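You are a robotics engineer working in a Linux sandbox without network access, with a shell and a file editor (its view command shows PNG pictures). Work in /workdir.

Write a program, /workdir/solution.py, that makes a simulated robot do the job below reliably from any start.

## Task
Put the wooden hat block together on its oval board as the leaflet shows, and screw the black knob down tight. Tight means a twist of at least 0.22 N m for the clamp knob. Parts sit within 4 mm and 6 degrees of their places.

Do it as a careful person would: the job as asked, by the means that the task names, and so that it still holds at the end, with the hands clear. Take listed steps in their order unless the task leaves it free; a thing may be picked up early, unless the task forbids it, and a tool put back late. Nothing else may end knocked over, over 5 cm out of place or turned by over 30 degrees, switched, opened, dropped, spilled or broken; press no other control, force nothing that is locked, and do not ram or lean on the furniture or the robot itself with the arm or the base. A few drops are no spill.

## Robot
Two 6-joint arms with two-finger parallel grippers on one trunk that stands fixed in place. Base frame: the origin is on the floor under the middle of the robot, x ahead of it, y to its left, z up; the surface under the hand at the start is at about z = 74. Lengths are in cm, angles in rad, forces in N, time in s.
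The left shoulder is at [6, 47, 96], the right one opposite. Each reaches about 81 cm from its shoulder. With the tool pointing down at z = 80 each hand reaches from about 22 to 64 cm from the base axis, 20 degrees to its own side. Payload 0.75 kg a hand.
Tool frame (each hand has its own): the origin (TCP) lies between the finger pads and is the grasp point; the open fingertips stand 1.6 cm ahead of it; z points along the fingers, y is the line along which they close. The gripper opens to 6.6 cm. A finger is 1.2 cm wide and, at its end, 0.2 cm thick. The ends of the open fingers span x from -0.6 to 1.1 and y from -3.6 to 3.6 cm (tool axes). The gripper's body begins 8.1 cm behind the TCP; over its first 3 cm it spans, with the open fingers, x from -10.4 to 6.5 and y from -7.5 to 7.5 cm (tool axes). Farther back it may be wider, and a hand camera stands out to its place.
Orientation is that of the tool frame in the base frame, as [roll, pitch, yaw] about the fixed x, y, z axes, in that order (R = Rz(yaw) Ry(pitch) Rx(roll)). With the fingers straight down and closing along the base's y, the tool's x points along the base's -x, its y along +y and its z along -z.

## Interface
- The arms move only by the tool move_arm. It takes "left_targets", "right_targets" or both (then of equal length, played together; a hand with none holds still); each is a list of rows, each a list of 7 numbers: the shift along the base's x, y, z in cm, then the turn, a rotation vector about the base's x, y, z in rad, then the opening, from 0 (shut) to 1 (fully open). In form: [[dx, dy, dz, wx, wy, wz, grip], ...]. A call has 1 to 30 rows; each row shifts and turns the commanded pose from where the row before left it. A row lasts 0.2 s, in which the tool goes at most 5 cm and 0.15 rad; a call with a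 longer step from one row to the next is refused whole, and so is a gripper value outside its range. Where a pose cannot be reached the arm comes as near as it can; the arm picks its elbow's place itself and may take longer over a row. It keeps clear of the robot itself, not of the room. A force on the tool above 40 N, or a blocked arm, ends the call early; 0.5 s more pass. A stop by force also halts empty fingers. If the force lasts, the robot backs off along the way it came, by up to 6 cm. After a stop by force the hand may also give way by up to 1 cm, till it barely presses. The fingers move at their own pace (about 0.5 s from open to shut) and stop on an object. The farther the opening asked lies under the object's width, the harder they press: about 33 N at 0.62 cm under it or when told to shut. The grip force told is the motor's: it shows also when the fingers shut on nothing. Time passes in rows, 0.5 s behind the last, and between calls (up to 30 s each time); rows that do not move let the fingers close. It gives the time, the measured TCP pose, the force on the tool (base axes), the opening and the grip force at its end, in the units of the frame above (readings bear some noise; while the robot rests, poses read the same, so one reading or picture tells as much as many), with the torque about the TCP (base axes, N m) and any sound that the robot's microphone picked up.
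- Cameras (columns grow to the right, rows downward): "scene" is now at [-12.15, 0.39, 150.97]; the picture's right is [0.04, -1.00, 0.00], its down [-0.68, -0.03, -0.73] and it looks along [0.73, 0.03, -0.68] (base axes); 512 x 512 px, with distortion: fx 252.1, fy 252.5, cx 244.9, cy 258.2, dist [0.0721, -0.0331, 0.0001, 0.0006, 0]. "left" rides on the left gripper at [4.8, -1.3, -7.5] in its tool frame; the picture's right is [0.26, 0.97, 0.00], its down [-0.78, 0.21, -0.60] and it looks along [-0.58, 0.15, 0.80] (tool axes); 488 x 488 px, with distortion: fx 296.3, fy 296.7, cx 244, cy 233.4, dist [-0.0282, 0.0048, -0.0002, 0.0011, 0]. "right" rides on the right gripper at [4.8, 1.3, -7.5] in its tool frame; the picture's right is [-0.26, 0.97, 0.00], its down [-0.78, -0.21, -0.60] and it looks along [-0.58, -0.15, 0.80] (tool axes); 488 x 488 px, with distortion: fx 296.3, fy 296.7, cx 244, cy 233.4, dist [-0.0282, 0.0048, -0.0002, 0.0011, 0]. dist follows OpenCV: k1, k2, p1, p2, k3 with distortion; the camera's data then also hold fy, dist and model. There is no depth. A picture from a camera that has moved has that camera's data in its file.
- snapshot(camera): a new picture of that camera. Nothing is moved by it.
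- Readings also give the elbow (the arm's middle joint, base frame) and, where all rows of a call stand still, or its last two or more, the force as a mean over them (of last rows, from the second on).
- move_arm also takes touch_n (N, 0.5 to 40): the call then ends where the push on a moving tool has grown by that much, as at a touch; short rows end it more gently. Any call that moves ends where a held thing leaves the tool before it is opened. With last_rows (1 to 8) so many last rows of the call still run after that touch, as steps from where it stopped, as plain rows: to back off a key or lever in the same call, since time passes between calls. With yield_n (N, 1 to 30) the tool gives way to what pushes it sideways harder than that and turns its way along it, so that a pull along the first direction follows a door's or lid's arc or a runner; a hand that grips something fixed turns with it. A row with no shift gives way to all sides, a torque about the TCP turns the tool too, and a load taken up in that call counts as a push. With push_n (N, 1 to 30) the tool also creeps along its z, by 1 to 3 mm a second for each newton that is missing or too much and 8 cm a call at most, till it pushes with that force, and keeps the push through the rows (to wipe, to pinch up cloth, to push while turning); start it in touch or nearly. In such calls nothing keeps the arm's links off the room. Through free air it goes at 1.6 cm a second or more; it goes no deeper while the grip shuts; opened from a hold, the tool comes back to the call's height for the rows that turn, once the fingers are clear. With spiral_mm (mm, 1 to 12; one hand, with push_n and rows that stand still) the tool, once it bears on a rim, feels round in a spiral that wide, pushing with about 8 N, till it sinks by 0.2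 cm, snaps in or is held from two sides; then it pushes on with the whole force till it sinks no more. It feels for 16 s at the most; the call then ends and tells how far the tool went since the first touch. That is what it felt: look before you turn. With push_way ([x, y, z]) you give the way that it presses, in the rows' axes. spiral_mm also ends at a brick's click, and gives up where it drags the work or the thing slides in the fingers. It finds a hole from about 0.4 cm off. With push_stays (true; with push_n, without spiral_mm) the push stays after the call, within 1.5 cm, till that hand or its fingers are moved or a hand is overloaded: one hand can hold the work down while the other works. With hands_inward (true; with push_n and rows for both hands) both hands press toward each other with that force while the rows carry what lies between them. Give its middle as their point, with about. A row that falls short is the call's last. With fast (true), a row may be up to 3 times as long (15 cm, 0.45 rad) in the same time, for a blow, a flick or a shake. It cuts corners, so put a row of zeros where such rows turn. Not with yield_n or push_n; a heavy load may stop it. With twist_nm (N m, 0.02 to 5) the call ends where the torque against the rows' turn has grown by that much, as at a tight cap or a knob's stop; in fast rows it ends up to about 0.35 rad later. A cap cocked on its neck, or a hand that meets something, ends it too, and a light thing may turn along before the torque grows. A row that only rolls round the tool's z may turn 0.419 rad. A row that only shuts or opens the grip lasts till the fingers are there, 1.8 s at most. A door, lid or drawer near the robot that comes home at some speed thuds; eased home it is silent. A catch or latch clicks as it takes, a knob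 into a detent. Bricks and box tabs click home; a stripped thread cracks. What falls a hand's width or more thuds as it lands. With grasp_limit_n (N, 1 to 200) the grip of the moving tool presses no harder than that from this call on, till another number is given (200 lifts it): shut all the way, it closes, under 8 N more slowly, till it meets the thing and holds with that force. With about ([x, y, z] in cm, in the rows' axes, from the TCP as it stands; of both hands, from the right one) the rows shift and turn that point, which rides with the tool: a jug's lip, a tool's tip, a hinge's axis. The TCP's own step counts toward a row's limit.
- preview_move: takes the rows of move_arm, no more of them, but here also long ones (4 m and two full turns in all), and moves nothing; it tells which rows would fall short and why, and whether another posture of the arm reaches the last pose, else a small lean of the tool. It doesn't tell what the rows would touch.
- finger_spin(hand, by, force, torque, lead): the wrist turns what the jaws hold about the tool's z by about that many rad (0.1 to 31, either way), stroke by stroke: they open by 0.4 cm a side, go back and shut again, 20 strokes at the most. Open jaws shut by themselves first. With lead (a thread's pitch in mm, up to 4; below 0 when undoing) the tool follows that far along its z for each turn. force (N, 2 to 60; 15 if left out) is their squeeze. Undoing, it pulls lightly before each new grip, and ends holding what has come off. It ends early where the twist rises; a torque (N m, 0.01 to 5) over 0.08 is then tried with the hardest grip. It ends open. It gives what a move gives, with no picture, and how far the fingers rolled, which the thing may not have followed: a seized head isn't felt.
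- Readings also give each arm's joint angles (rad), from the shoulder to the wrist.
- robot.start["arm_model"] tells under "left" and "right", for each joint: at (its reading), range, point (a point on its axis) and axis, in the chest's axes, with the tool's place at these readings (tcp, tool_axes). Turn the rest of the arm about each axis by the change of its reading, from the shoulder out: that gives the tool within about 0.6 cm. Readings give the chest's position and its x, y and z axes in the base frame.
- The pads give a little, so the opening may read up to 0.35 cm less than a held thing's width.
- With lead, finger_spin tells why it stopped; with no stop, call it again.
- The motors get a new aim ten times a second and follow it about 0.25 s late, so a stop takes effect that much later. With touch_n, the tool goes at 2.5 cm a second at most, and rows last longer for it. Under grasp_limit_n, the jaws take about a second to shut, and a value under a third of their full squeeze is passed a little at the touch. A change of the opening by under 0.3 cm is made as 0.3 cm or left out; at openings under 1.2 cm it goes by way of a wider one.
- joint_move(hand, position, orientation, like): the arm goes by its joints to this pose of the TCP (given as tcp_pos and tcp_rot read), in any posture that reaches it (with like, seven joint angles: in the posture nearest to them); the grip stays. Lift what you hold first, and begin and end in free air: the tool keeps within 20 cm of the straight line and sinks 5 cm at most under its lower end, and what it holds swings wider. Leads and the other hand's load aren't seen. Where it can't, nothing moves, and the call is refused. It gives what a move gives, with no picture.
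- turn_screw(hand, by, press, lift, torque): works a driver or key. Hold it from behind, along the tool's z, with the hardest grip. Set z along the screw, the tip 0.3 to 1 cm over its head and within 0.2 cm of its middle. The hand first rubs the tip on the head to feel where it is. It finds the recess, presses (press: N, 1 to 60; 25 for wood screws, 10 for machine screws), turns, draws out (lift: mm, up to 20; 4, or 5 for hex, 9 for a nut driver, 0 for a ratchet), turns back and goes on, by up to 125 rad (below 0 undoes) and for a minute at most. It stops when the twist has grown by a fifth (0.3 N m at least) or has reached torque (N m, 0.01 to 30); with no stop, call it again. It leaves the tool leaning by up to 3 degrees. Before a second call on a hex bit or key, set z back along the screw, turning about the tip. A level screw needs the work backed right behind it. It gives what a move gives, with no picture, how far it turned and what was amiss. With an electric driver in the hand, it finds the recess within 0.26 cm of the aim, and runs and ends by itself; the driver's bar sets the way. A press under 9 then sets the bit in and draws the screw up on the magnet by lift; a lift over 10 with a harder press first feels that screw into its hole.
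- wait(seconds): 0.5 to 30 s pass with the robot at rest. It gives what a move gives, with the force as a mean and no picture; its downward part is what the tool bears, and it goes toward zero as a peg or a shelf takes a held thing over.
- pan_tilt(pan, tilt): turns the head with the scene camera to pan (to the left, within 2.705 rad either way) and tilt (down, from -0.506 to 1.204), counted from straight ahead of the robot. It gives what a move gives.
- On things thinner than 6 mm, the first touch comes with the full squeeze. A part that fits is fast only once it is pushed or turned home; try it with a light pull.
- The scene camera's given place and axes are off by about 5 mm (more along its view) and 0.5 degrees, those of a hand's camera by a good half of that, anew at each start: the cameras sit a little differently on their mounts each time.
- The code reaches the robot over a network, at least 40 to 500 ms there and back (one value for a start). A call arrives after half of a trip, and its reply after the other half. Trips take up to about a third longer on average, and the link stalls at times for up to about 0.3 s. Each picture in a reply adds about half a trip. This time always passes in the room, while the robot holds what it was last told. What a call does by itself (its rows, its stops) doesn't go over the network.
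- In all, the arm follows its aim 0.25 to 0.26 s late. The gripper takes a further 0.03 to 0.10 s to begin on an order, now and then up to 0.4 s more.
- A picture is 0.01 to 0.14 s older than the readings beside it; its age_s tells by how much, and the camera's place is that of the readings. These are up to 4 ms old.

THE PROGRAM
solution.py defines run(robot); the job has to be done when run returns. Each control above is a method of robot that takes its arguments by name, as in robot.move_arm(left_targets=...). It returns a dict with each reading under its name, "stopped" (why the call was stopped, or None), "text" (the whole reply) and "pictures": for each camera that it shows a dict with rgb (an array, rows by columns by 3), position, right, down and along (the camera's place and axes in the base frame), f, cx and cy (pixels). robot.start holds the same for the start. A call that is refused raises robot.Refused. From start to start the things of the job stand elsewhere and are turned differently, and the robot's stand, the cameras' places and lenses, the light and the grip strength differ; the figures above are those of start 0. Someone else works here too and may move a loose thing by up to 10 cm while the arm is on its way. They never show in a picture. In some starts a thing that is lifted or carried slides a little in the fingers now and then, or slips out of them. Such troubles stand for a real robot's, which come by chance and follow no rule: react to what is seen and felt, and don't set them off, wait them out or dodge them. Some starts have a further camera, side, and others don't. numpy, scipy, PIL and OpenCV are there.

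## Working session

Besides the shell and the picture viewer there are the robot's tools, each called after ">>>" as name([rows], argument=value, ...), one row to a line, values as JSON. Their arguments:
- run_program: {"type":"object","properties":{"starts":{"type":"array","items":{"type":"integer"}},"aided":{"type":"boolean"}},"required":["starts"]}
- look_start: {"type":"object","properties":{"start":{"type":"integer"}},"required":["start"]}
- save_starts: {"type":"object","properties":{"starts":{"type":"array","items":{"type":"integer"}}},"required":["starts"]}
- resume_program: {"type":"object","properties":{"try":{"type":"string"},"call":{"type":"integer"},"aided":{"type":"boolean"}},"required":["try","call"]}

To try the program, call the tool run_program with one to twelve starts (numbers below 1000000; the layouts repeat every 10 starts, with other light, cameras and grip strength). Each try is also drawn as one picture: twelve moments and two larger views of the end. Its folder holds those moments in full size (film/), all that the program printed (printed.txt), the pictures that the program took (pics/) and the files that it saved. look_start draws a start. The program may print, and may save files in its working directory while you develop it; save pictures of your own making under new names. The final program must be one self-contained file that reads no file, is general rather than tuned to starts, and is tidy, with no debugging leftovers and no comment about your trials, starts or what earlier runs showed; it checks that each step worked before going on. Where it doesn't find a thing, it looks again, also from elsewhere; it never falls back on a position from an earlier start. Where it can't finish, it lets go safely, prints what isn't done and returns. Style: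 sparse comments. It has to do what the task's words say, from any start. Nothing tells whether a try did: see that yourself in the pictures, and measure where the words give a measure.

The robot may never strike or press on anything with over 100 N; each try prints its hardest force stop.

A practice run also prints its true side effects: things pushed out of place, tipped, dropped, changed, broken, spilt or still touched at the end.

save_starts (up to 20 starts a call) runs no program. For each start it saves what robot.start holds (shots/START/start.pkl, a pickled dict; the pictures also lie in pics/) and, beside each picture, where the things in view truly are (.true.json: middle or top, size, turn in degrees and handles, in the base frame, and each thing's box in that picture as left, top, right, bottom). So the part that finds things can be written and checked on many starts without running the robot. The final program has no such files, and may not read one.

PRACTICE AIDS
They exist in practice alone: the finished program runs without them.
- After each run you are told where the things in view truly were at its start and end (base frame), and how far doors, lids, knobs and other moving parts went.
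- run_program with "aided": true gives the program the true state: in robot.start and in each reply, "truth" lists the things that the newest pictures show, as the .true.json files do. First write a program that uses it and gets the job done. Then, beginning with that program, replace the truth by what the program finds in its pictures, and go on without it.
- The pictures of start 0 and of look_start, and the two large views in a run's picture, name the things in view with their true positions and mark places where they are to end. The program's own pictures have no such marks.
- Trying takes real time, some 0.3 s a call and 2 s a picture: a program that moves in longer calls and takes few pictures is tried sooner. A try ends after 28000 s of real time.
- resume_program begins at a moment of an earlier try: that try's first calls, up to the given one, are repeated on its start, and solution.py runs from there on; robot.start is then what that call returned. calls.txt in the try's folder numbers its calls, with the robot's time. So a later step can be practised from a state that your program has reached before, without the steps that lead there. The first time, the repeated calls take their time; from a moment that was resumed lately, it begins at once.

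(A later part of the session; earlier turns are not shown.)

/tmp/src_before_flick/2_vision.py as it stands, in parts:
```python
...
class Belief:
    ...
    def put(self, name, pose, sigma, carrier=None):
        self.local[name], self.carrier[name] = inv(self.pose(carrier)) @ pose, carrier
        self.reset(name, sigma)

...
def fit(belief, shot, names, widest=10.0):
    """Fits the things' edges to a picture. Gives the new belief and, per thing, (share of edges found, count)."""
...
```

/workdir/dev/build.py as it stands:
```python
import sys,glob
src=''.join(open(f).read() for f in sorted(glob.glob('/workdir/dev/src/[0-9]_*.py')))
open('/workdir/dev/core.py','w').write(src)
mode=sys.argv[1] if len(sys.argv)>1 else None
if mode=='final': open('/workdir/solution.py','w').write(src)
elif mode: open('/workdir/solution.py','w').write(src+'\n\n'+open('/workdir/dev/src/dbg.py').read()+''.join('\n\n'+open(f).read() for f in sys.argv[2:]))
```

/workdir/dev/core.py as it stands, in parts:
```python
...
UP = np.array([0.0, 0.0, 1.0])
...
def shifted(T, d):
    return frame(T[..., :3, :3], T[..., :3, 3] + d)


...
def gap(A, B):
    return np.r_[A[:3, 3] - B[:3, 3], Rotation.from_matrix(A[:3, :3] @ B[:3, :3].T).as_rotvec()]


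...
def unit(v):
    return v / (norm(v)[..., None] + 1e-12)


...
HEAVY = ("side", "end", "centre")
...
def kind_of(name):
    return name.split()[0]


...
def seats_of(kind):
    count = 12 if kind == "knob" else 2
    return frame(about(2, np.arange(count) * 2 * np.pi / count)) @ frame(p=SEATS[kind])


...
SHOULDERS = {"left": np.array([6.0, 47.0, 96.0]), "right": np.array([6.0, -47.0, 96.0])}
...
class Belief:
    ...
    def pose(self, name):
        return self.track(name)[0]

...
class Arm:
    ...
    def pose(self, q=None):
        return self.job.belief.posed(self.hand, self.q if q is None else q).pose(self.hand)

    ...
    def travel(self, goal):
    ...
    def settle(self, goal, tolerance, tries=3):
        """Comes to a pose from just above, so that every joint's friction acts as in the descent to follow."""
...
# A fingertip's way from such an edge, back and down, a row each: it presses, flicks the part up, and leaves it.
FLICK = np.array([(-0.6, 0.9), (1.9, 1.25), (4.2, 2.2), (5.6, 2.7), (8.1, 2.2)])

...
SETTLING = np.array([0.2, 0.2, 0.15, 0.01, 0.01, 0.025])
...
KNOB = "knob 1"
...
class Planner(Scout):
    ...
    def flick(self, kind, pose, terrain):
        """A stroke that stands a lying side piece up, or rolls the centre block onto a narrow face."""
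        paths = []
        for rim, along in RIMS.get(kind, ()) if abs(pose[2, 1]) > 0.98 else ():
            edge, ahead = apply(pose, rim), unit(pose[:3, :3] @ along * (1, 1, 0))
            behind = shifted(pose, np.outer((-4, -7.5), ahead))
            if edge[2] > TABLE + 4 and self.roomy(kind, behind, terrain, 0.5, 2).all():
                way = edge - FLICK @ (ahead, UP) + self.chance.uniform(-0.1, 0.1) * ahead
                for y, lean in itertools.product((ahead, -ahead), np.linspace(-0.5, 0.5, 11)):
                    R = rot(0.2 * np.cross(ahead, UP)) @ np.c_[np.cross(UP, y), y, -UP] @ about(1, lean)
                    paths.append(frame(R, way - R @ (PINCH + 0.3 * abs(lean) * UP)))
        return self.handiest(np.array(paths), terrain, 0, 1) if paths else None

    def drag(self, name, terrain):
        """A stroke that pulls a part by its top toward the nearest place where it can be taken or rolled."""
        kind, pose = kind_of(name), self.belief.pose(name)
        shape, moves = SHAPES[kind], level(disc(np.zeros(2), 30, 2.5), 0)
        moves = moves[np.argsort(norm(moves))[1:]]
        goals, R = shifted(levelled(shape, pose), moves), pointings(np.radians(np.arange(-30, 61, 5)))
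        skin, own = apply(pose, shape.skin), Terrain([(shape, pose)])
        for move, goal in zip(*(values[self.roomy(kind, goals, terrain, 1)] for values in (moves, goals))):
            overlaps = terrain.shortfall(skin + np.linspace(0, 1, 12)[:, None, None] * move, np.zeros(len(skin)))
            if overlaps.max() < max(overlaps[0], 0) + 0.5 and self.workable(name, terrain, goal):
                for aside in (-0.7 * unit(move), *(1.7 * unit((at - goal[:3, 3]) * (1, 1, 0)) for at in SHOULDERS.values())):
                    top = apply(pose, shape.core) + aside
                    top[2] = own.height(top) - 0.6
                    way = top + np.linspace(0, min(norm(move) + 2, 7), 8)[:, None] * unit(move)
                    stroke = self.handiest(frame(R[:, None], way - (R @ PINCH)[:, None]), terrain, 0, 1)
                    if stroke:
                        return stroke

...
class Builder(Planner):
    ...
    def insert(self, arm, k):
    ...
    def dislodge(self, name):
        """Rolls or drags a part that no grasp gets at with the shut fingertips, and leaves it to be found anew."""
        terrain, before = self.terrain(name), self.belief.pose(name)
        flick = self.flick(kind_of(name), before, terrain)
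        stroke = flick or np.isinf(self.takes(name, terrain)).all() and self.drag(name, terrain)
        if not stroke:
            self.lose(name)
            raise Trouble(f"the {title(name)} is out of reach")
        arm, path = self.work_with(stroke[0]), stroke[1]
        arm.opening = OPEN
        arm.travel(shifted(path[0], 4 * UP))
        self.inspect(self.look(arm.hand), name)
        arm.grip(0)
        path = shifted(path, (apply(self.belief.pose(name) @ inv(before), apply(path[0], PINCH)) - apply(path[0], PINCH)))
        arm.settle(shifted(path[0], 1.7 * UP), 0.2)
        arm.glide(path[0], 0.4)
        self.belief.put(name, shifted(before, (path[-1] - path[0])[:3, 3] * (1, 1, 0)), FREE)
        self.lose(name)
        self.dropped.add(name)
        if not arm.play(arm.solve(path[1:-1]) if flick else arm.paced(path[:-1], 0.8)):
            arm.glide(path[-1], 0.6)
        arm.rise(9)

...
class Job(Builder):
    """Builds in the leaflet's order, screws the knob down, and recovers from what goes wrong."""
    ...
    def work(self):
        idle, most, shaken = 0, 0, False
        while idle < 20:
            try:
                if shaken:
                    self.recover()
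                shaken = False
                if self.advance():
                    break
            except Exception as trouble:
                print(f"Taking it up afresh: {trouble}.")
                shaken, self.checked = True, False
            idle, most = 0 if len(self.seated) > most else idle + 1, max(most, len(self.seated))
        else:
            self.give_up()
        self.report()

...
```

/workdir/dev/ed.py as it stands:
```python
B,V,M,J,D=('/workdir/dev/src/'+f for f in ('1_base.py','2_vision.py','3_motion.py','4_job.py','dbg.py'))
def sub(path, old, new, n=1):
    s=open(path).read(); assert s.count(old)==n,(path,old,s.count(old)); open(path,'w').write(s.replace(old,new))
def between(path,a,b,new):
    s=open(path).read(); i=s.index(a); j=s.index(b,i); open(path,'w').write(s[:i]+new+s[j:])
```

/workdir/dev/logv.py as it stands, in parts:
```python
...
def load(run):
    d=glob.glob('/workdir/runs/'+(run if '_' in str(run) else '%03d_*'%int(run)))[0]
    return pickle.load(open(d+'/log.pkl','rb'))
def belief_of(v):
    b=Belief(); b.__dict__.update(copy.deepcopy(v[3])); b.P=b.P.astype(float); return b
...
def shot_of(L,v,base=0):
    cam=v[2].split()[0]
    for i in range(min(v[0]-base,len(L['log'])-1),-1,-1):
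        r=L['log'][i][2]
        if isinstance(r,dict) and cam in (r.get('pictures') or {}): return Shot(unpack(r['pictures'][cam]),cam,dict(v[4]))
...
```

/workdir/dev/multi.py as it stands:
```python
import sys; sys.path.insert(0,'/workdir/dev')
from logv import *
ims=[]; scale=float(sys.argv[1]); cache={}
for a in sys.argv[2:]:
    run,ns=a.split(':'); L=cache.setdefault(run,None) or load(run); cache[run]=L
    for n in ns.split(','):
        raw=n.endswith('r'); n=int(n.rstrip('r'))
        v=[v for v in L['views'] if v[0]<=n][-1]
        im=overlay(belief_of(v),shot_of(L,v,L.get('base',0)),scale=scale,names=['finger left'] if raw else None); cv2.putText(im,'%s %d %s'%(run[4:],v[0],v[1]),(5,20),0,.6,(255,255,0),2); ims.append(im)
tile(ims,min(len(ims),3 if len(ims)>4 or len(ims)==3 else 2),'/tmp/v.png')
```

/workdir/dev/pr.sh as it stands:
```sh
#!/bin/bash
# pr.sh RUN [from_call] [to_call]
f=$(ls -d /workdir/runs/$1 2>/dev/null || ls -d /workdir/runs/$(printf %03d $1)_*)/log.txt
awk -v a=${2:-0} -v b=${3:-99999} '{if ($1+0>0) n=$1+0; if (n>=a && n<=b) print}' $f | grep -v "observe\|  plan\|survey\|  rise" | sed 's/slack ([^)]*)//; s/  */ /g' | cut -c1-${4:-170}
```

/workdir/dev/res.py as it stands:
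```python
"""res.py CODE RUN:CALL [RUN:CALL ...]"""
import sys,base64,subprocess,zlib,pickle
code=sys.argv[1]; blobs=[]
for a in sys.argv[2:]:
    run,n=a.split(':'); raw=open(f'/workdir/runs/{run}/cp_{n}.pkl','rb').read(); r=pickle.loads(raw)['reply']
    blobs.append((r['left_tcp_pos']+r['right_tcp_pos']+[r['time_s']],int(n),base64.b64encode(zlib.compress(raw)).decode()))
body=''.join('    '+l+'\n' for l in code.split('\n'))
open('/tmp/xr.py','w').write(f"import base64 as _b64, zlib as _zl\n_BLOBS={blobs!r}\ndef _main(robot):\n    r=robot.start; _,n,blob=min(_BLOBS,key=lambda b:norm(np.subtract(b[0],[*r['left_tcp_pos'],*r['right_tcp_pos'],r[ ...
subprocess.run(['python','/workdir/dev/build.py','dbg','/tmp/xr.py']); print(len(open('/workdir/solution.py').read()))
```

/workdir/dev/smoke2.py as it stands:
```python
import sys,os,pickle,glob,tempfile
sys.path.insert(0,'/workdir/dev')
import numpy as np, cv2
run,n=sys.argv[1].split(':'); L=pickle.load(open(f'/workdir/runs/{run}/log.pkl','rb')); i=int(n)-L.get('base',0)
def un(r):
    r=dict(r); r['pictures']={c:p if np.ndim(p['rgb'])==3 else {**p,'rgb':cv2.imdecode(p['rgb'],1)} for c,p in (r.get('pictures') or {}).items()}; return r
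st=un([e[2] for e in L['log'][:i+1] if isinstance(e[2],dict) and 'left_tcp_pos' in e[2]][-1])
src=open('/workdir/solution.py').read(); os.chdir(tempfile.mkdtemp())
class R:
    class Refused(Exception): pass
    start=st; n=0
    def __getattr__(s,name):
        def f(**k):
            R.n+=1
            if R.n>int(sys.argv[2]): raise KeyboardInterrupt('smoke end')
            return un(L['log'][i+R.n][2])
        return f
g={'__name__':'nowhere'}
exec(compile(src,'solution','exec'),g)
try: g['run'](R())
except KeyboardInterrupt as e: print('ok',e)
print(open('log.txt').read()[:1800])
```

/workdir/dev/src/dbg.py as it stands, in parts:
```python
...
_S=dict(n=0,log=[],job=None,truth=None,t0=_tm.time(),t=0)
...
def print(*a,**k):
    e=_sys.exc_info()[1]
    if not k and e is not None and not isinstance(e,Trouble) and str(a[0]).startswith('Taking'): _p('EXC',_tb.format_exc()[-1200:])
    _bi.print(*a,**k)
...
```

```bash
cd /workdir/dev; cat > /tmp/e1.py <<'E'
import sys; sys.path.insert(0,'/workdir/dev')
from ed import *
sub(J,"for aside in (-0.7 * unit(move), *(1.7 * unit((at - goal[:3, 3]) * (1, 1, 0)) for at in SHOULDERS.values())):","for aside in (-0.7 * unit(move), 2 * pose[:3, 2], -2 * pose[:3, 2]):")
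sub(M,"FLICK = np.array([(-0.6, 0.9), (1.9, 1.25), (4.2, 2.2), (5.6, 2.7), (8.1, 2.2)])","FLICK = np.array([(-0.55, 1.8), (1.9, 2.1), (4.2, 2.9), (5.8, 3.2), (8.1, 2.2)])")
sub(J,"self.chance.uniform(-0.1, 0.1) * ahead","self.chance.uniform(-0.15, 0.15) * ahead")
sub(J,"arm.settle(shifted(path[0], 1.7 * UP), 0.2)","arm.settle(shifted(path[0], 2.5 * UP), 0.2)")
sub(J,"arm.travel(shifted(path[0], 4 * UP))","arm.travel(shifted(path[0], 4.5 * UP))")
sub(J,"while idle < 20:","while idle < 45:")
E
python /tmp/e1.py; ./pr.sh 036_start14 335 420 130 | grep -v "settle\|glide" | head -30; cat > /tmp/code2.py <<'E'
targets=[n for n in job.dropped if kind_of(n) in HEAVY] or [KNOB]
adv=Job.advance
def advance(job):
    if all(n in job.seated for n in targets) or _S['n']-_S['base']>300: return True
    return adv(job)
Job.advance=advance
job.work()
E
python res.py "$(cat /tmp/code2.py)" 031_start0:287 031_start16:323 031_start3:595 036_start14:345;  python smoke2.py 031_start3:595 2 2>&1 | cut -c1-100 | tail -4
```

```text
 335 668.3 held bar 1 w 4.58 in hand (-0.00 0.00 0.01 | 0.4 0.2 -0.1) 5 miss (0.09 -0.05 2.25 | -0.5 0.3 -0.1)
 338 672.6 held bar 1 w 4.58 in hand (0.08 0.00 -0.08 | -1.1 0.5 0.0) 7 miss (-0.03 -0.05 0.27 | 1.0 1.0 -0.2)
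 339 676.9 grip 6.20 -> 6.17 0.0
 341 678.9 GAUGE bar 1 True (0.00 -0.06 0.03 | 0.0 -0.0 -0.1) T(0.00 -0.10 0.00 | tilt 0 yaw 0) board:0.81/11 long1:1.00/40 long2:
 341 678.9 CHECKPOINT () real 854
 345 688.8 AUDIT () set() long1(0.05 -0.07 0.00 | 0.0 -0.0 0.0) long2(-0.07 -0.05 -0.05 | -0.0 0.0 -0.1) short1(0.06 -0.01 -0.00 |
 345 688.8 CHECKPOINT () real 865
 349 698.6 inspect knob 1 (42.4 35.4 74.0 -1)
 352 703.7 PICK knob 1 1 0.52 left at [0. 0. 1.] lean 20 (42.4 35.4 74.0 -1) 
 355 710.3 grip 0.00 -> 3.50 26.0
 357 711.9 held knob 1 w 3.50 in hand (0.05 0.02 -0.03 | -0.7 0.3 -0.9) 0 miss 
 359 720.0 held knob 1 w 3.50 in hand (-0.02 0.03 0.01 | -0.4 -0.5 -0.1) 8 miss (0.26 0.22 3.49 | 0.5 -1.3 0.0)
 363 730.1 held knob 1 w 3.50 in hand (-0.00 0.01 -0.01 | -0.3 -0.1 -0.1) 9 miss (-0.18 -0.11 2.82 | 0.2 -0.0 -0.0)
 365 733.7 held knob 1 w 3.50 in hand (-0.00 0.00 -0.00 | -0.1 -0.2 -0.1) 9 miss (0.00 -0.07 2.94 | -0.2 0.1 -0.1)
 367 736.5 held knob 1 w 3.50 in hand (-0.07 0.01 0.05 | -0.0 -1.5 0.1) 8 miss (-0.17 0.08 1.23 | -0.8 -0.8 -0.2)
 369 738.6 held knob 1 w 3.50 in hand (-0.05 0.01 0.00 | -0.1 -1.6 -0.0) 9 miss (0.08 -0.11 2.61 | -1.5 -2.9 -0.1)
 371 742.2 held knob 1 w 3.50 in hand (-0.03 0.00 -0.02 | 0.0 -1.2 -0.1) 9 miss (0.01 -0.03 2.91 | -0.8 -0.9 0.2)
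 373 745.0 held knob 1 w 3.50 in hand (-0.03 -0.02 0.01 | 0.3 -0.8 0.4) 9 miss (-0.43 -0.14 1.29 | -0.9 0.5 0.2)
 375 747.0 held knob 1 w 3.50 in hand (-0.01 0.00 -0.02 | 0.1 -0.7 -0.1) 9 miss (-0.24 -0.17 2.48 | -1.2 -0.8 0.6)
 379 757.1 held knob 1 w 3.50 in hand (-0.00 0.00 -0.01 | 0.1 -0.3 -0.0) 9 miss (0.13 -0.17 2.86 | -0.3 -0.1 -0.1)
 383 767.4 held knob 1 w 3.48 in hand (-0.01 0.00 0.00 | -0.1 -0.4 -0.0) 9 miss (0.22 -0.12 2.66 | -0.2 -0.5 -0.1)
 386 774.3 held knob 1 w 3.48 in hand (-0.01 0.00 -0.01 | 0.0 -0.3 -0.0) 9 miss (0.06 -0.08 2.83 | -0.2 0.0 0.1)
 388 777.1 held knob 1 w 3.48 in hand (-0.02 -0.01 0.01 | 0.5 -0.6 0.1) 9 miss (-0.07 0.01 1.24 | -0.5 0.3 0.3)
 390 781.5 held knob 1 w 3.48 in hand (-0.00 -0.00 0.00 | -0.1 -0.2 -0.1) 9 miss (-0.16 -0.25 2.69 | -0.6 -0.7 0.9)
 392 785.2 held knob 1 w 3.48 in hand (0.01 -0.00 -0.02 | 0.1 -0.0 0.3) 9 miss (-0.11 -0.15 2.78 | -0.2 0.2 -0.0)
 394 788.8 held knob 1 w 3.48 in hand (-0.00 0.00 0.00 | -0.2 -0.0 -0.0) 9 miss (-0.03 -0.11 2.59 | 0.0 -0.3 -0.2)
 396 792.5 held knob 1 w 3.48 in hand (0.00 0.00 0.01 | -0.2 0.1 -0.1) 9 miss (-0.14 -0.02 2.72 | 0.1 0.0 -0.1)
 398 795.3 held knob 1 w 3.48 in hand (-0.00 -0.01 0.00 | 0.2 0.0 0.3) 9 miss (-0.47 -0.15 1.37 | 0.1 1.3 0.3)
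 400 797.4 held knob 1 w 3.48 in hand (0.01 0.01 -0.01 | -0.1 0.0 0.0) 9 miss (-0.34 -0.16 2.67 | 0.2 0.6 0.1)
 402 801.0 held knob 1 w 3.48 in hand (-0.01 -0.00 0.01 | 0.1 -0.2 0.0) 9 miss (-0.07 -0.22 3.03 | -0.2 0.2 -0.1)
1891095
 597 1219.4 survey leaflet(85.1 10.5 74.0 -88) hat(85.1 49.5 74.0 0) board(53.6 9.5 74.2 90) knob1(4
 597 1219.4 DISLODGE centre 1 core [ 43.4 -19.4  76.4] tilt 90 yaw -127 flick
 598 1219.4 END t 1219 real 1 cpu 2
```

>>> resume_program(try="031_start3", call=595, aided=true)

```text
start 3: the program ran to its end; ended at 1705 s after 216 calls; force stops 0; side effects: none; picture: runs/057_start3/film.png
truly, at the start (base frame, cm): block board middle [48.7, 4.5, 80.8], turned -91.0 degrees; long brim piece middle [35.3, 40.2, 75.1], turned -88.0 degrees; long brim piece middle [34.3, -28.3, 75.1], turned 99.0 degrees; short brim piece middle [44.9, 32.4, 75.1], turned -179.0 degrees; short brim piece middle [45.6, -21.0, 75.1], turned 176.0 degrees; crown side piece middle [62.9, 34.7, 78.6], turned -79.0 degrees; crown side piece middle [65.3, -30.6, 78.6], turned -150.0 degrees; crown end piece middle [69.5, 20.8, 78.2], turned -83.0 degrees; crown end piece middle [53.7, -17.8, 78.2], turned -90.0 degrees; centre block middle [54.1, -42.8, 78.2], turned 164.0 degrees; dark crease bar middle [53.5, 32.8, 75.0], turned -92.0 degrees; clamp knob middle [43.9, 48.1, 75.0], turned 77.0 degrees
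truly, at the end (base frame, cm): block board middle [53.6, 8.9, 80.8], turned -91.0 degrees; long brim piece middle [62.4, 8.7, 76.9], turned 89.0 degrees; long brim piece middle [44.8, 9.1, 76.9], turned -91.0 degrees; short brim piece middle [53.7, 19.6, 76.9], turned 89.0 degrees; short brim piece middle [53.4, -1.8, 76.9], turned -91.0 degrees; crown side piece middle [48.4, 9.0, 80.4], turned -90.0 degrees; crown side piece middle [58.8, 8.8, 80.4], turned 90.0 degrees; crown end piece middle [53.8, 2.3, 80.0], turned -90.0 degrees; crown end piece middle [53.8, 15.5, 80.0], turned 90.0 degrees; centre block middle [53.7, 8.9, 80.0], turned -90.0 degrees; dark crease bar middle [53.7, 33.2, 75.0], turned -90.0 degrees; clamp knob middle [43.9, 48.1, 75.0], turned 77.0 degrees; leaflet middle [84.8, 8.5, 87.3], turned -88.0 degrees
597 DISLODGE centre 1 core [ 43.4 -19.4  76.4] tilt 90 yaw -127 flick
605 DISLODGED T[43.8, -19.7, 76.4] tilt 90 yaw -131.0
607 HUNT centre 1
611 DISLODGE centre 1 core [ 43.9 -19.   76.4] tilt 90 yaw -131 flick
619 DISLODGED T[44.1, -19.4, 76.4] tilt 90 yaw -133.0
621 HUNT centre 1
625 DISLODGE centre 1 core [ 44.2 -18.7  76.4] tilt 90 yaw -133 flick
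633 DISLODGED T[44.4, -19.2, 76.4] tilt 90 yaw -132.0
635 HUNT centre 1
639 DISLODGE centre 1 core [ 44.4 -18.5  76.4] tilt 90 yaw -132 flick
647 DISLODGED T[45.5, -18.2, 76.4] tilt 90 yaw -134.0
649 HUNT centre 1
653 DISLODGE centre 1 core [ 45.6 -17.5  76.4] tilt 90 yaw -133 flick
661 DISLODGED T[45.6, -18.0, 76.4] tilt 90 yaw -134.0
663 HUNT centre 1
667 DISLODGE centre 1 core [ 45.7 -17.3  76.4] tilt 90 yaw -133 flick
675 DISLODGED T[46.1, -17.6, 76.4] tilt 90 yaw -136.0
677 HUNT centre 1
681 DISLODGE centre 1 core [ 46.2 -16.9  76.4] tilt 90 yaw -136 flick
690 DISLODGED T[47.3, -16.5, 76.4] tilt 90 yaw -139.0
692 HUNT centre 1
696 DISLODGE centre 1 core [ 47.4 -15.8  76.4] tilt 90 yaw -138 flick
704 DISLODGED T[47.2, -16.4, 76.4] tilt 90 yaw -139.0
706 HUNT centre 1
710 DISLODGE centre 1 core [ 47.3 -15.7  76.4] tilt 90 yaw -139 flick
718 DISLODGED T[47.6, -16.2, 76.4] tilt 90 yaw -138.0
720 HUNT centre 1
724 DISLODGE centre 1 core [ 47.7 -15.5  76.4] tilt 90 yaw -138 flick
732 DISLODGED T[43.7, -19.5, 77.8] tilt 90 yaw 157.0
734 HUNT centre 1
785 PUSH centre 1
798 PUSH centre 1
Not done: a centre block is not in its place; a crease bar is not in its place; a clamp knob is not in its place; the knob is not known to be tight.
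811 END t 1705 real 1521 cpu 50
```

>>> resume_program(try="031_start0", call=287, aided=true)

```text
start 0: the program ran to its end; ended at 1373 s after 304 calls; force stops 0; side effects: none; picture: runs/058_start0/film.png
truly, at the start (base frame, cm): block board middle [46.6, 10.0, 80.8], turned 170.0 degrees; long brim piece middle [31.6, 38.8, 75.1], turned -90.0 degrees; long brim piece middle [31.0, -21.0, 75.1], turned -87.0 degrees; short brim piece middle [43.1, 38.8, 75.1], turned -174.0 degrees; short brim piece middle [41.2, -19.4, 75.1], turned -177.0 degrees; crown side piece middle [62.1, 47.4, 78.6], turned -94.0 degrees; crown side piece middle [51.6, -20.9, 78.6], turned -75.0 degrees; crown end piece middle [53.5, 31.6, 78.2], turned -132.0 degrees; crown end piece middle [62.4, -12.1, 78.2], turned -25.0 degrees; centre block middle [41.4, -41.5, 78.2], turned 80.0 degrees; dark crease bar middle [49.3, 59.5, 75.0], turned -165.0 degrees; clamp knob middle [44.9, 51.2, 75.0], turned 27.0 degrees
truly, at the end (base frame, cm): block board middle [46.6, 10.0, 80.8], turned 170.0 degrees; long brim piece middle [48.2, 18.6, 76.9], turned 171.0 degrees; long brim piece middle [45.2, 1.4, 76.9], turned -10.0 degrees; short brim piece middle [36.2, 11.8, 76.9], turned 170.0 degrees; short brim piece middle [57.2, 8.1, 76.9], turned -10.0 degrees; crown side piece middle [61.8, 34.1, 76.5], turned -100.0 degrees; crown side piece middle [40.5, -9.8, 78.6], turned -30.0 degrees; crown end piece middle [49.3, 37.4, 78.2], turned 150.0 degrees; crown end piece middle [62.4, -12.1, 78.2], turned -25.0 degrees; centre block middle [41.4, -41.5, 78.2], turned 80.0 degrees; dark crease bar middle [49.3, 59.5, 75.0], turned -165.0 degrees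; clamp knob middle [44.9, 51.2, 75.0], turned 27.0 degrees; felt hat middle [79.7, 53.0, 79.6], turned 0.0 degrees; leaflet middle [79.2, 10.1, 87.3], turned -89.0 degrees
Not done: a crown side piece is not in its place; a crown side piece is not in its place; a crown end piece is not in its place; a crown end piece is not in its place; a centre block is not in its place; a crease bar is not in its place; a clamp knob is not in its place; the knob is not known to be tight.
591 END t 1372 real 1312 cpu 74
```

>>> resume_program(try="036_start14", call=345, aided=true)

```text
start 14: the program ran to its end; ended at 747 s after 27 calls; force stops 0; side effects: none; picture: runs/059_start14/film.png
truly, at the start (base frame, cm): block board middle [45.5, 0.0, 80.8], turned -90.0 degrees; long brim piece middle [31.5, 30.1, 75.1], turned -80.0 degrees; long brim piece middle [30.7, -33.7, 75.1], turned -92.0 degrees; short brim piece middle [48.3, 49.7, 75.1], turned -9.0 degrees; short brim piece middle [45.2, -25.1, 75.1], turned -180.0 degrees; crown side piece middle [59.4, 34.0, 78.6], turned -106.0 degrees; crown side piece middle [61.3, -39.1, 78.6], turned 95.0 degrees; crown end piece middle [58.4, 19.4, 78.2], turned -79.0 degrees; crown end piece middle [59.3, -20.7, 78.2], turned -103.0 degrees; centre block middle [34.6, -50.4, 78.2], turned -20.0 degrees; dark crease bar middle [46.0, 24.2, 75.0], turned -129.0 degrees; clamp knob middle [42.4, 35.6, 75.0], turned -167.0 degrees
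truly, at the end (base frame, cm): block board middle [45.5, 0.0, 80.8], turned -90.0 degrees; long brim piece middle [36.7, 0.1, 76.9], turned -90.0 degrees; long brim piece middle [54.3, 0.1, 76.9], turned 90.0 degrees; short brim piece middle [45.5, 10.7, 76.9], turned 90.0 degrees; short brim piece middle [45.5, -10.7, 76.9], turned -90.0 degrees; crown side piece middle [40.3, 0.0, 80.4], turned -90.0 degrees; crown side piece middle [50.8, 0.0, 80.4], turned 89.0 degrees; crown end piece middle [45.4, 6.7, 80.0], turned 89.0 degrees; crown end piece middle [45.4, -6.7, 80.0], turned -90.0 degrees; dark crease bar middle [45.6, 0.0, 85.2], turned -90.0 degrees; clamp knob middle [45.5, 0.0, 87.9], turned -42.0 degrees; leaflet middle [76.3, -5.0, 87.3], turned -96.0 degrees
Not done: the knob is not known to be tight.
372 END t 747 real 868 cpu 7
```

```bash
cd /workdir/dev; echo 059; ./pr.sh 059_start14 357 380 150 | grep -v "settle\|CHECK"; echo 058; ./pr.sh 058_start0 287 600 130 | grep "PICK\|TROUBLE\|EXC\|HUNT"; echo 057; ./pr.sh 057_start3 597 633 130 | grep "inspect\|DISL\|glide" | head -12;  ./pr.sh 057_start3 734 811 200 | grep "PICK\|TROUBLE\|PUSH\|GAUGE centre" | cut -c1-150
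```

```text
059
 357 710.6 held knob 1 w 3.48 in hand (0.01 0.01 -0.07 | -0.5 0.3 -0.4) 0 miss 
 359 717.9 held knob 1 w 3.48 in hand (-0.02 0.02 0.02 | -0.1 -0.6 -0.2) 9 miss (0.33 0.24 3.46 | 0.1 -1.5 0.2)
 363 727.8 held knob 1 w 3.48 in hand (-0.02 0.01 0.00 | -0.2 -0.4 -0.2) 9 miss (-0.04 -0.15 2.66 | -0.1 -0.5 0.4)
 365 731.4 held knob 1 w 3.48 in hand (-0.00 -0.00 -0.00 | 0.0 -0.1 0.0) 9 miss (0.01 -0.01 2.97 | 0.0 0.3 -0.2)
 366 734.1 glide (0.15 -0.26 0.92 | -1.2 -0.1 0.2) F [4.3, -3.2, 12.7]
 367 734.1 held knob 1 w 3.48 in hand (-0.00 0.01 -0.01 | -0.1 -0.2 -0.0) 9 miss (-0.32 -0.05 1.43 | 0.5 0.8 0.2)
 368 743.0 NOTE move_arm stopped in row 2 (left hand): it sank and bears again, or is held from two sides; the commanded pose ['the left tool went sin
 368 743.0 FELT (0.00 0.00 0.00 | 0.0 0.0 0.0)
 369 743.0 held knob 1 w 3.50 in hand (0.03 -0.00 0.02 | -0.2 -0.6 -0.3) 8 miss (-0.02 0.03 0.80 | 0.3 0.4 1.4)
 370 745.0 grip 5.10 -> 5.09 0.0
 371 747.0 glide (0.16 -0.24 0.97 | -0.7 -0.5 0.3) F [1.1, -1.8, -3.7]
 372 747.0 GAUGE knob 1 True (0.01 0.05 0.86 | 0.0 0.0 1.5) T(0.00 0.00 0.70 | tilt 0 yaw -162) knob1:0.90/95
 372 747.0 END t 747 real 868 cpu 7
058
 294 686.5 PICK end 1 0 aside 5.32 left at [-0. 0. 6.3] lean 0 (51.9 32.4 74.0 -112) stop (40.7 31.3 74.0 -120)
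 313 726.8 PICK end 1 0 aside 5.43 left at [-0. 0. 6.3] lean 0 (40.8 31.4 74.0 -120) stop (46.5 40.2 74.0 -90)
 331 764.0 PICK end 1 0 aside 5.40 left at [-0. 0. 6.3] lean 0 (46.7 40.1 74.0 -91) stop (40.7 31.3 74.0 150)
 351 814.7 PICK end 1 0 aside 5.46 left at [-0. 0. 6.3] lean 0 (40.8 31.3 74.0 150) stop (49.5 37.2 74.0 150)
 370 858.4 PICK end 1 0 aside 5.40 left at [-0. 0. 6.3] lean 0 (49.5 37.1 74.0 150) stop (40.7 31.3 74.0 150)
 389 901.7 PICK end 1 0 aside 5.46 left at [-0. 0. 6.3] lean 0 (40.8 31.2 74.0 150) stop (49.5 37.2 74.0 150)
 408 947.4 PICK end 1 0 aside 5.41 left at [-0. 0. 6.3] lean 0 (49.6 37.2 74.0 150) stop (40.7 31.3 74.0 150)
 427 991.2 PICK end 1 0 aside 5.47 left at [-0. 0. 6.3] lean 0 (40.8 31.2 74.0 150) stop (49.5 37.2 74.0 150)
 445 1033.6 PICK end 1 0 aside 5.41 left at [-0. 0. 6.3] lean 0 (49.6 37.2 74.0 150) stop (40.7 31.3 74.0 150)
 465 1080.8 PICK end 1 0 aside 5.47 left at [-0. 0. 6.3] lean 0 (40.7 31.2 74.0 150) stop (49.5 37.2 74.0 150)
 484 1124.8 PICK end 1 0 aside 5.40 left at [-0. 0. 6.3] lean 0 (49.5 36.9 74.0 150) stop (40.7 31.3 74.0 150)
 502 1167.7 PICK end 1 0 aside 5.47 left at [-0. 0. 6.3] lean 0 (40.7 31.1 74.0 151) stop (49.5 37.2 74.0 150)
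 523 1218.5 PICK end 1 0 aside 5.41 left at [-0. 0. 6.3] lean 0 (49.6 37.0 74.0 150) stop (40.7 31.3 74.0 150)
 542 1262.1 PICK end 1 0 aside 5.47 left at [-0. 0. 6.3] lean 0 (40.7 31.3 74.0 150) stop (49.5 37.2 74.0 150)
 561 1306.6 PICK end 1 0 aside 5.41 left at [-0. 0. 6.3] lean 0 (49.5 37.1 74.0 150) stop (40.7 31.3 74.0 150)
 581 1354.1 PICK end 1 0 aside 5.47 left at [-0. 0. 6.3] lean 0 (40.7 31.2 74.0 150) stop (49.5 37.2 74.0 150)
057
 597 1219.2 DISLODGE centre 1 core [ 43.4 -19.4 76.4] tilt 90 yaw -127 flick
 599 1223.6 inspect centre 1 (46.8 -22.1 76.5 -127)
 602 1230.8 glide (0.65 0.57 2.02 | 1.4 -1.7 -0.1) F [-8.3, -6.1, 30.4]
 604 1233.9 glide (0.21 0.22 0.31 | -0.0 -0.1 -0.1) F [5.7, 1.8, -3.9]
 605 1236.2 glide (-0.10 -0.09 0.23 | 0.0 0.2 -0.1) F [-0.3, 0.3, -4.8]
 605 1236.2 DISLODGED T[43.8, -19.7, 76.4] tilt 90 yaw -131.0
 611 1249.0 DISLODGE centre 1 core [ 43.9 -19. 76.4] tilt 90 yaw -131 flick
 613 1253.2 inspect centre 1 (47.2 -21.9 76.5 -131)
 616 1260.4 glide (0.61 0.54 2.01 | 1.1 -1.5 -0.3) F [-10.2, -6.8, 30.6]
 618 1263.5 glide (0.30 0.25 0.43 | 0.1 -0.1 0.0) F [5.5, 2.7, -4.6]
 619 1265.9 glide (-0.19 -0.08 0.22 | -0.0 0.2 -0.1) F [0.0, 0.5, -4.5]
 619 1265.9 DISLODGED T[44.1, -19.4, 76.4] tilt 90 yaw -133.0
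 744 1538.9 PICK centre 1 1 9.18 left at [-1.5 0. 7.2] lean -35 (47.0 -21.9 78.1 -103) 
 779 1596.2 GAUGE centre 1 False (0.04 0.08 0.00 | -0.0 0.0 0.3) T(0.00 0.00 0.00 | tilt 0 yaw 1) centre1:0.47/117
 785 1619.9 GAUGE centre 1 True (0.02 -0.15 1.50 | 0.2 -0.1 0.5) T(0.00 0.00 0.00 | tilt 0 yaw 1) centre1:0.26/49
 785 1619.9 PUSH centre 1
 794 1645.4 GAUGE centre 1 True (-0.05 0.24 0.90 | -0.1 -0.2 0.2) T(-0.00 0.10 0.00 | tilt 0 yaw 1) centre1:0.77/102
 798 1662.2 GAUGE centre 1 False (-0.05 0.24 0.90 | -0.1 -0.2 0.2) T(-0.00 0.10 0.00 | tilt 0 yaw 1) centre1:0.56/54
 798 1662.2 PUSH centre 1
 811 1704.7 GAUGE centre 1 True (-0.15 0.01 1.56 | 0.0 0.3 -0.1) T(-0.00 0.10 0.00 | tilt 0 yaw 1) centre1:0.24/41
```

```bash
cd /workdir/dev; ./pr.sh 057_start3 745 811 170 | grep -v "settle\|glide\|grip" | cut -c1-170 | tail -32; python multi.py 1.2 057_start3:779,785,794,811; grep -h "GAUGE centre" /workdir/runs/036_*/log.txt | cut -c1-100,101-260 | sed 's/board.*centre1/centre1/' | cut -c1-130
```

```text
 750 1546.1 held centre 1 w 4.74 in hand (0.12 -0.01 0.01 | 0.1 0.1 -0.0) 0 miss 
 757 1560.1 held centre 1 w 4.74 in hand (-0.02 -0.00 0.00 | -0.1 -0.0 -0.1) 3 miss 
 764 1573.7 held centre 1 w 4.74 in hand (-0.01 0.02 0.01 | -0.1 -0.0 0.0) 1 miss (0.16 0.03 13.00 | 0.3 -0.2 0.2)
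 766 1577.1 held centre 1 w 4.74 in hand (-0.00 0.00 0.00 | -0.0 0.0 -0.0) 1 miss (0.13 0.12 13.11 | 0.5 -0.3 0.1)
 769 1583.6 held centre 1 w 4.74 in hand (-0.00 -0.00 -0.00 | 0.0 -0.0 0.0) 1 miss (-0.00 -0.04 12.71 | -0.1 0.4 0.1)
 771 1586.1 held centre 1 w 4.74 in hand (-0.00 0.00 0.00 | -0.0 -0.0 0.0) 3 miss (0.05 0.05 10.62 | 0.1 0.2 0.1)
 776 1592.6 held centre 1 w 4.74 in hand (0.01 -0.01 -0.00 | 0.0 0.1 -0.1) 3 miss (0.04 0.08 2.73 | -0.1 0.3 0.3)
 779 1596.2 GAUGE centre 1 False (0.04 0.08 0.00 | -0.0 0.0 0.3) T(0.00 0.00 0.00 | tilt 0 yaw 1) centre1:0.47/117
 785 1619.9 GAUGE centre 1 True (0.02 -0.15 1.50 | 0.2 -0.1 0.5) T(0.00 0.00 0.00 | tilt 0 yaw 1) centre1:0.26/49
 785 1619.9 PUSH centre 1
 794 1645.4 GAUGE centre 1 True (-0.05 0.24 0.90 | -0.1 -0.2 0.2) T(-0.00 0.10 0.00 | tilt 0 yaw 1) centre1:0.77/102
 798 1662.2 GAUGE centre 1 False (-0.05 0.24 0.90 | -0.1 -0.2 0.2) T(-0.00 0.10 0.00 | tilt 0 yaw 1) centre1:0.56/54
 798 1662.2 PUSH centre 1
 811 1704.7 GAUGE centre 1 True (-0.15 0.01 1.56 | 0.0 0.3 -0.1) T(-0.00 0.10 0.00 | tilt 0 yaw 1) centre1:0.24/41
 811 1704.7 AUDIT ('centre 1',) {'centre 1'} long1(-0.06 -0.08 -0.01 | -0.0 -0.0 0.0) long2(-0.07 -0.02 0.04 | 0.0 0.0 -0.1) short2(0.05 -0.01 0.04 | -0.1 -0.0 -0.2) shor
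 811 1704.7 AUDIT ('centre 1',) {'centre 1'} long1(-0.06 -0.08 -0.01 | -0.0 -0.0 0.0) long2(-0.07 -0.02 0.04 | 0.0 0.0 -0.1) short2(0.05 -0.01 0.04 | -0.1 -0.0 -0.2) shor
 811 1704.7 AUDIT ('centre 1',) {'centre 1'} long1(-0.06 -0.08 -0.01 | -0.0 -0.0 0.0) long2(-0.07 -0.02 0.04 | 0.0 0.0 -0.1) short2(0.05 -0.01 0.04 | -0.1 -0.0 -0.2) shor
 811 1704.7 END t 1705 real 1521 cpu 50
 298  598.5 GAUGE centre 1 True (-0.05 0.11 -0.00 | -0.0 -0.0 0.7) T(-0.10 0.10 0.00 | tilt 0 yaw 1) centre1:0.98/93
 417  839.7 GAUGE centre 1 True (0.10 -0.04 -0.01 | 0.0 -0.0 -1.5) T(0.00 -0.10 0.00 | tilt 0 yaw -1) centre1:0.99/88
 442  959.5 GAUGE centre 1 True (0.10 0.05 -0.01 | 0.0 0.0 0.0) T(-0.02 0.10 0.00 | tilt 0 yaw 0) centre1:0.98/99
 355  801.9 GAUGE centre 1 True (0.01 0.08 -0.01 | 0.0 -0.0 1.0) T(-0.00 0.10 0.00 | tilt 0 yaw 1) centre1:0.98/126
 394  815.6 GAUGE centre 1 True (-0.11 -0.07 -0.00 | -0.0 -0.0 -1.0) T(-0.10 0.01 0.00 | tilt 0 yaw 0) centre1:0.79/107
 405  810.4 GAUGE centre 1 True (0.04 0.08 -0.01 | 0.0 0.0 -0.1) T(0.10 0.10 0.00 | tilt 0 yaw 0) centre1:0.98/111
 345  722.0 GAUGE centre 1 True (-0.02 0.07 -0.00 | -0.0 0.0 1.2) T(-0.10 0.10 0.00 | tilt 0 yaw 1) centre1:0.99/87
 489  988.0 GAUGE centre 1 True (0.05 0.09 -0.00 | 0.0 0.0 1.0) T(0.00 0.10 0.00 | tilt 0 yaw 1) centre1:1.00/77
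 481 1189.7 GAUGE centre 1 True (0.11 -0.02 0.65 | -0.0 0.2 1.4) T(-0.10 0.10 0.00 | tilt 0 yaw 2) centre1:0.76/129
 483 1192.7 GAUGE centre 1 True (0.05 0.21 0.89 | -0.3 0.1 1.7) T(-0.10 0.10 0.00 | tilt 0 yaw 2) centre1:0.76/82
 486 1203.5 GAUGE centre 1 True (0.34 -0.02 0.57 | 0.2 0.3 2.0) T(-0.10 0.10 0.00 | tilt 0 yaw 2) centre1:0.60/50
 495 1231.8 GAUGE centre 1 True (-0.12 -0.07 0.91 | 0.0 -0.3 1.7) T(-0.10 0.10 0.00 | tilt 0 yaw 2) centre1:0.82/100
 499 1247.2 GAUGE centre 1 True (-0.18 0.20 2.31 | -0.2 -0.1 1.2) T(-0.10 0.10 0.00 | tilt 0 yaw 2) centre1:0.76/50
 507 1271.1 GAUGE centre 1 True (-0.04 0.07 -0.00 | 0.0 -0.0 1.7) T(-0.10 0.10 0.00 | tilt 0 yaw 2) centre1:1.00/89
 615 1277.9 GAUGE centre 1 True (-0.05 -0.11 -0.00 | 0.0 0.0 1.4) T(-0.10 -0.10 0.00 | tilt 0 yaw 1) centre1:0.97/79
```

View /tmp/v.png

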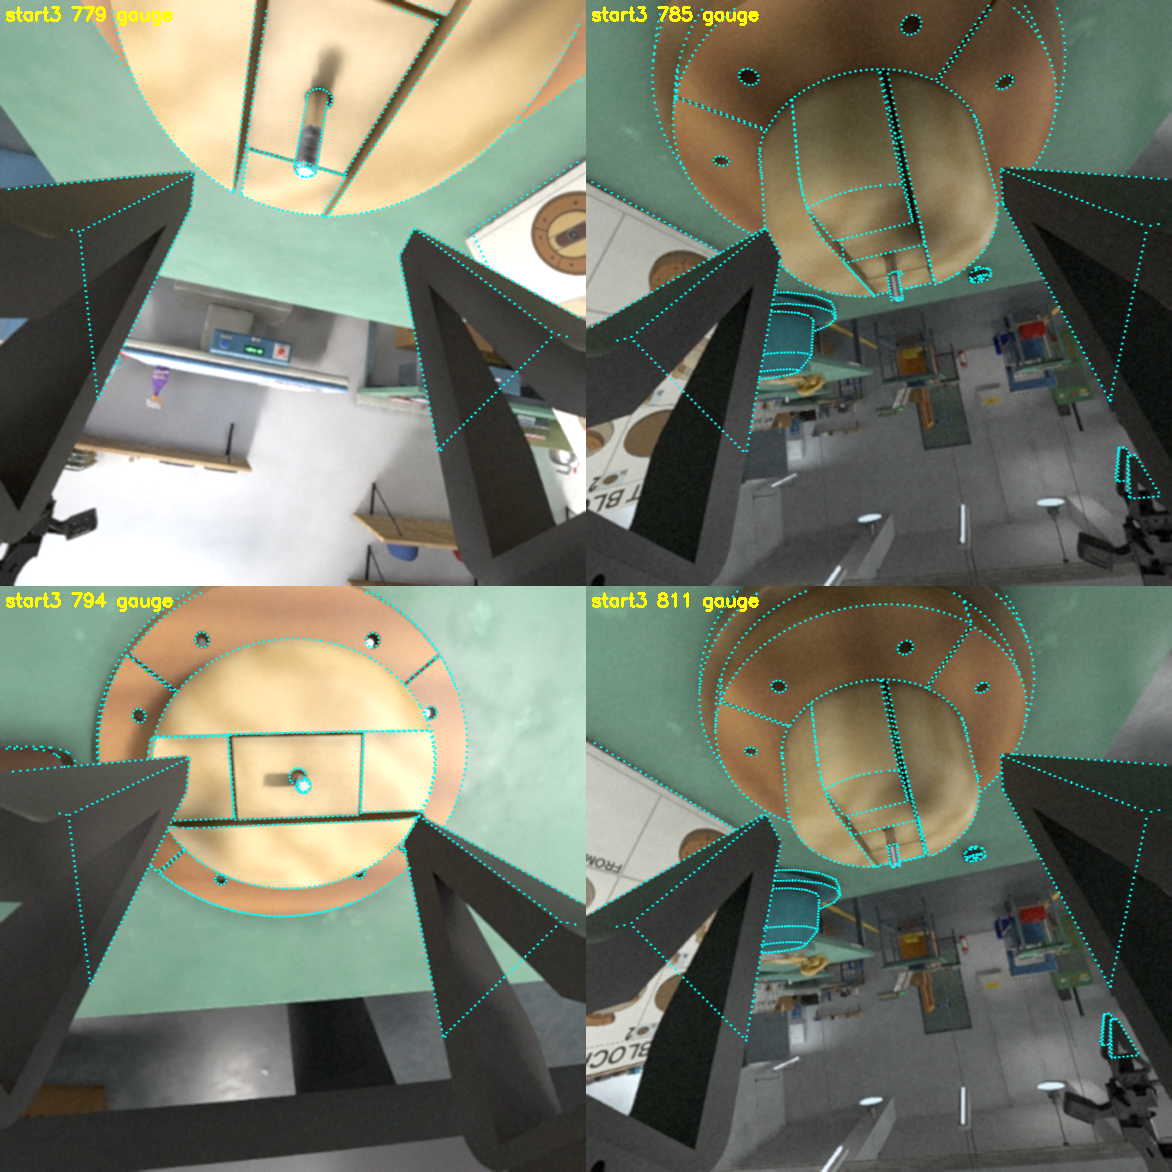

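```bash
cd /workdir/dev; grep -l "2.31 | -0.2" /workdir/runs/036_*/log.txt; cat > /tmp/g1.py <<'E'
import sys; sys.path.insert(0,'/workdir/dev')
from logv import *
for run in sys.argv[1:]:
    L=load(run); base=L.get('base',0)
    ns=[int(l.split()[0]) for l in open(f'/workdir/runs/{run}/log.txt') if 'GAUGE centre' in l]
    for v in L['views']:
        if v[1]=='gauge' and v[0] in ns:
            b=belief_of(v); shot=shot_of(L,v,base); seat=b.pose('board')@seats_of('centre')[0]; out=[]
            if 'centre 1' in b.local and (b.pose('centre 1')[:3,0]@seat[:3,0])<0: seat=b.pose('board')@seats_of('centre')[1]
            for h in (0,.8,1.6,2.4):
                c=copy.deepcopy(b); c.put('centre 1',shifted(seat,h*UP),SETTLING,'board'); c,sh=fit(c,shot,['centre 1']); s,n=sh.get('centre 1',(0,0))
                out.append('%.2f/%d z%.2f'%(s,n,gap(c.pose('centre 1'),c.pose('board')@seats_of('centre')[0])[2]))
            print(run,v[0],' | '.join(out))
E
python /tmp/g1.py 057_start3 036_start27 036_start28 036_start25 036_start21; sed -n '/^def edge_points/,/^def in_view/p' src/2_vision.py | head -5; grep -n "^def \|^class \|    def " src/2_vision.py
```

```text
/workdir/runs/036_start28/log.txt
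057_start3 779 0.89/14 z-0.01 | 0.42/37 z0.75 | 0.62/105 z1.59 | 0.42/116 z2.54
057_start3 785 1.00/7 z0.03 | 0.35/24 z0.82 | 0.77/39 z1.51 | 0.29/47 z2.37
057_start3 794 0.79/11 z0.00 | 0.95/68 z0.91 | 0.93/99 z1.42 | 0.78/102 z2.40
057_start3 798 1.00/8 z0.01 | 0.54/36 z0.81 | 0.59/49 z1.68 | 0.77/52 z2.04
057_start3 811 0.00/0 z0.03 | 0.51/30 z0.64 | 0.75/36 z1.66 | 0.43/45 z2.17
036_start28 481 0.96/29 z0.08 | 0.98/72 z0.66 | 0.76/129 z1.88 | 0.76/129 z1.97
036_start28 483 1.00/11 z-0.00 | 1.00/66 z0.90 | 0.94/78 z1.40 | 0.74/84 z2.43
036_start28 486 0.98/12 z0.02 | 0.94/36 z0.58 | 0.65/44 z1.65 | 0.60/50 z2.26
036_start28 495 0.99/11 z0.00 | 0.98/53 z0.90 | 0.80/95 z1.35 | 0.82/100 z2.46
036_start28 499 1.00/7 z0.01 | 0.87/27 z0.48 | 0.61/40 z1.56 | 0.77/50 z2.34
036_start28 507 1.00/13 z0.01 | 0.99/53 z0.90 | 0.97/95 z1.29 | 0.82/103 z2.38
036_start25 489 1.00/43 z-0.01 | 0.95/95 z0.49 | 0.82/140 z1.40 | 0.77/144 z2.08
036_start21 355 1.00/60 z0.06 | 0.91/98 z0.67 | 0.74/139 z1.31 | 0.74/147 z2.03
9:class Belief:
12:    def __init__(self):
16:    def reset(self, name, sigma):
24:    def add_arm(self, hand, q):
30:    def moved(self, hand, q, loaded):
39:    def put(self, name, pose, sigma, carrier=None):
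43:    def loosen(self, name, sigma):
46:    def spread(self, name):
49:    def forget(self, name):
53:    def track(self, name):
70:    def pose(self, name):
73:    def posed(self, hand, q):
79:    def solve(self, hand, T):
84:    def shift(self, x):
90:    def measure(self, J, miss, sigma):
95:    def sighted(self, name, camera, seen):
109:class Shot:
112:    def __init__(self, picture, camera, gains):
128:    def pixels(self, P):
138:    def inside(self, uv, margin):
141:    def silhouette(self, shape, T):
150:def sample(image, uv, outside=None):
156:def likeness(colours, kind):
173:def hidden(eye, P, shape, grow):
187:def outline(shape, eye, spacing):
204:def contour(shot, shape, T, others):
221:def weights(c):
225:def edges_near(shot, c, kind, reach):
248:def match(offsets, merit, at, sigma):
254:def bodies(belief):
258:def occluders(poses, name, fitted):
263:def prospect(belief, shot, names):
272:def in_view(belief, shot, name):
282:def fit(belief, shot, names, widest=10.0):
331:def probes(shape, eye):
342:def colour_map(belief, shot, kind, skip, distance, fresh=None):
359:def changes(shot, before):
365:def resemblance(colours, uv):
377:def search(belief, shot, name, spots, count):
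403:def distinct(poses, scores, count, shift, turn):
413:def appearance(shot, colours, shape, poses):
423:def looks_right(belief, shot, name):
```

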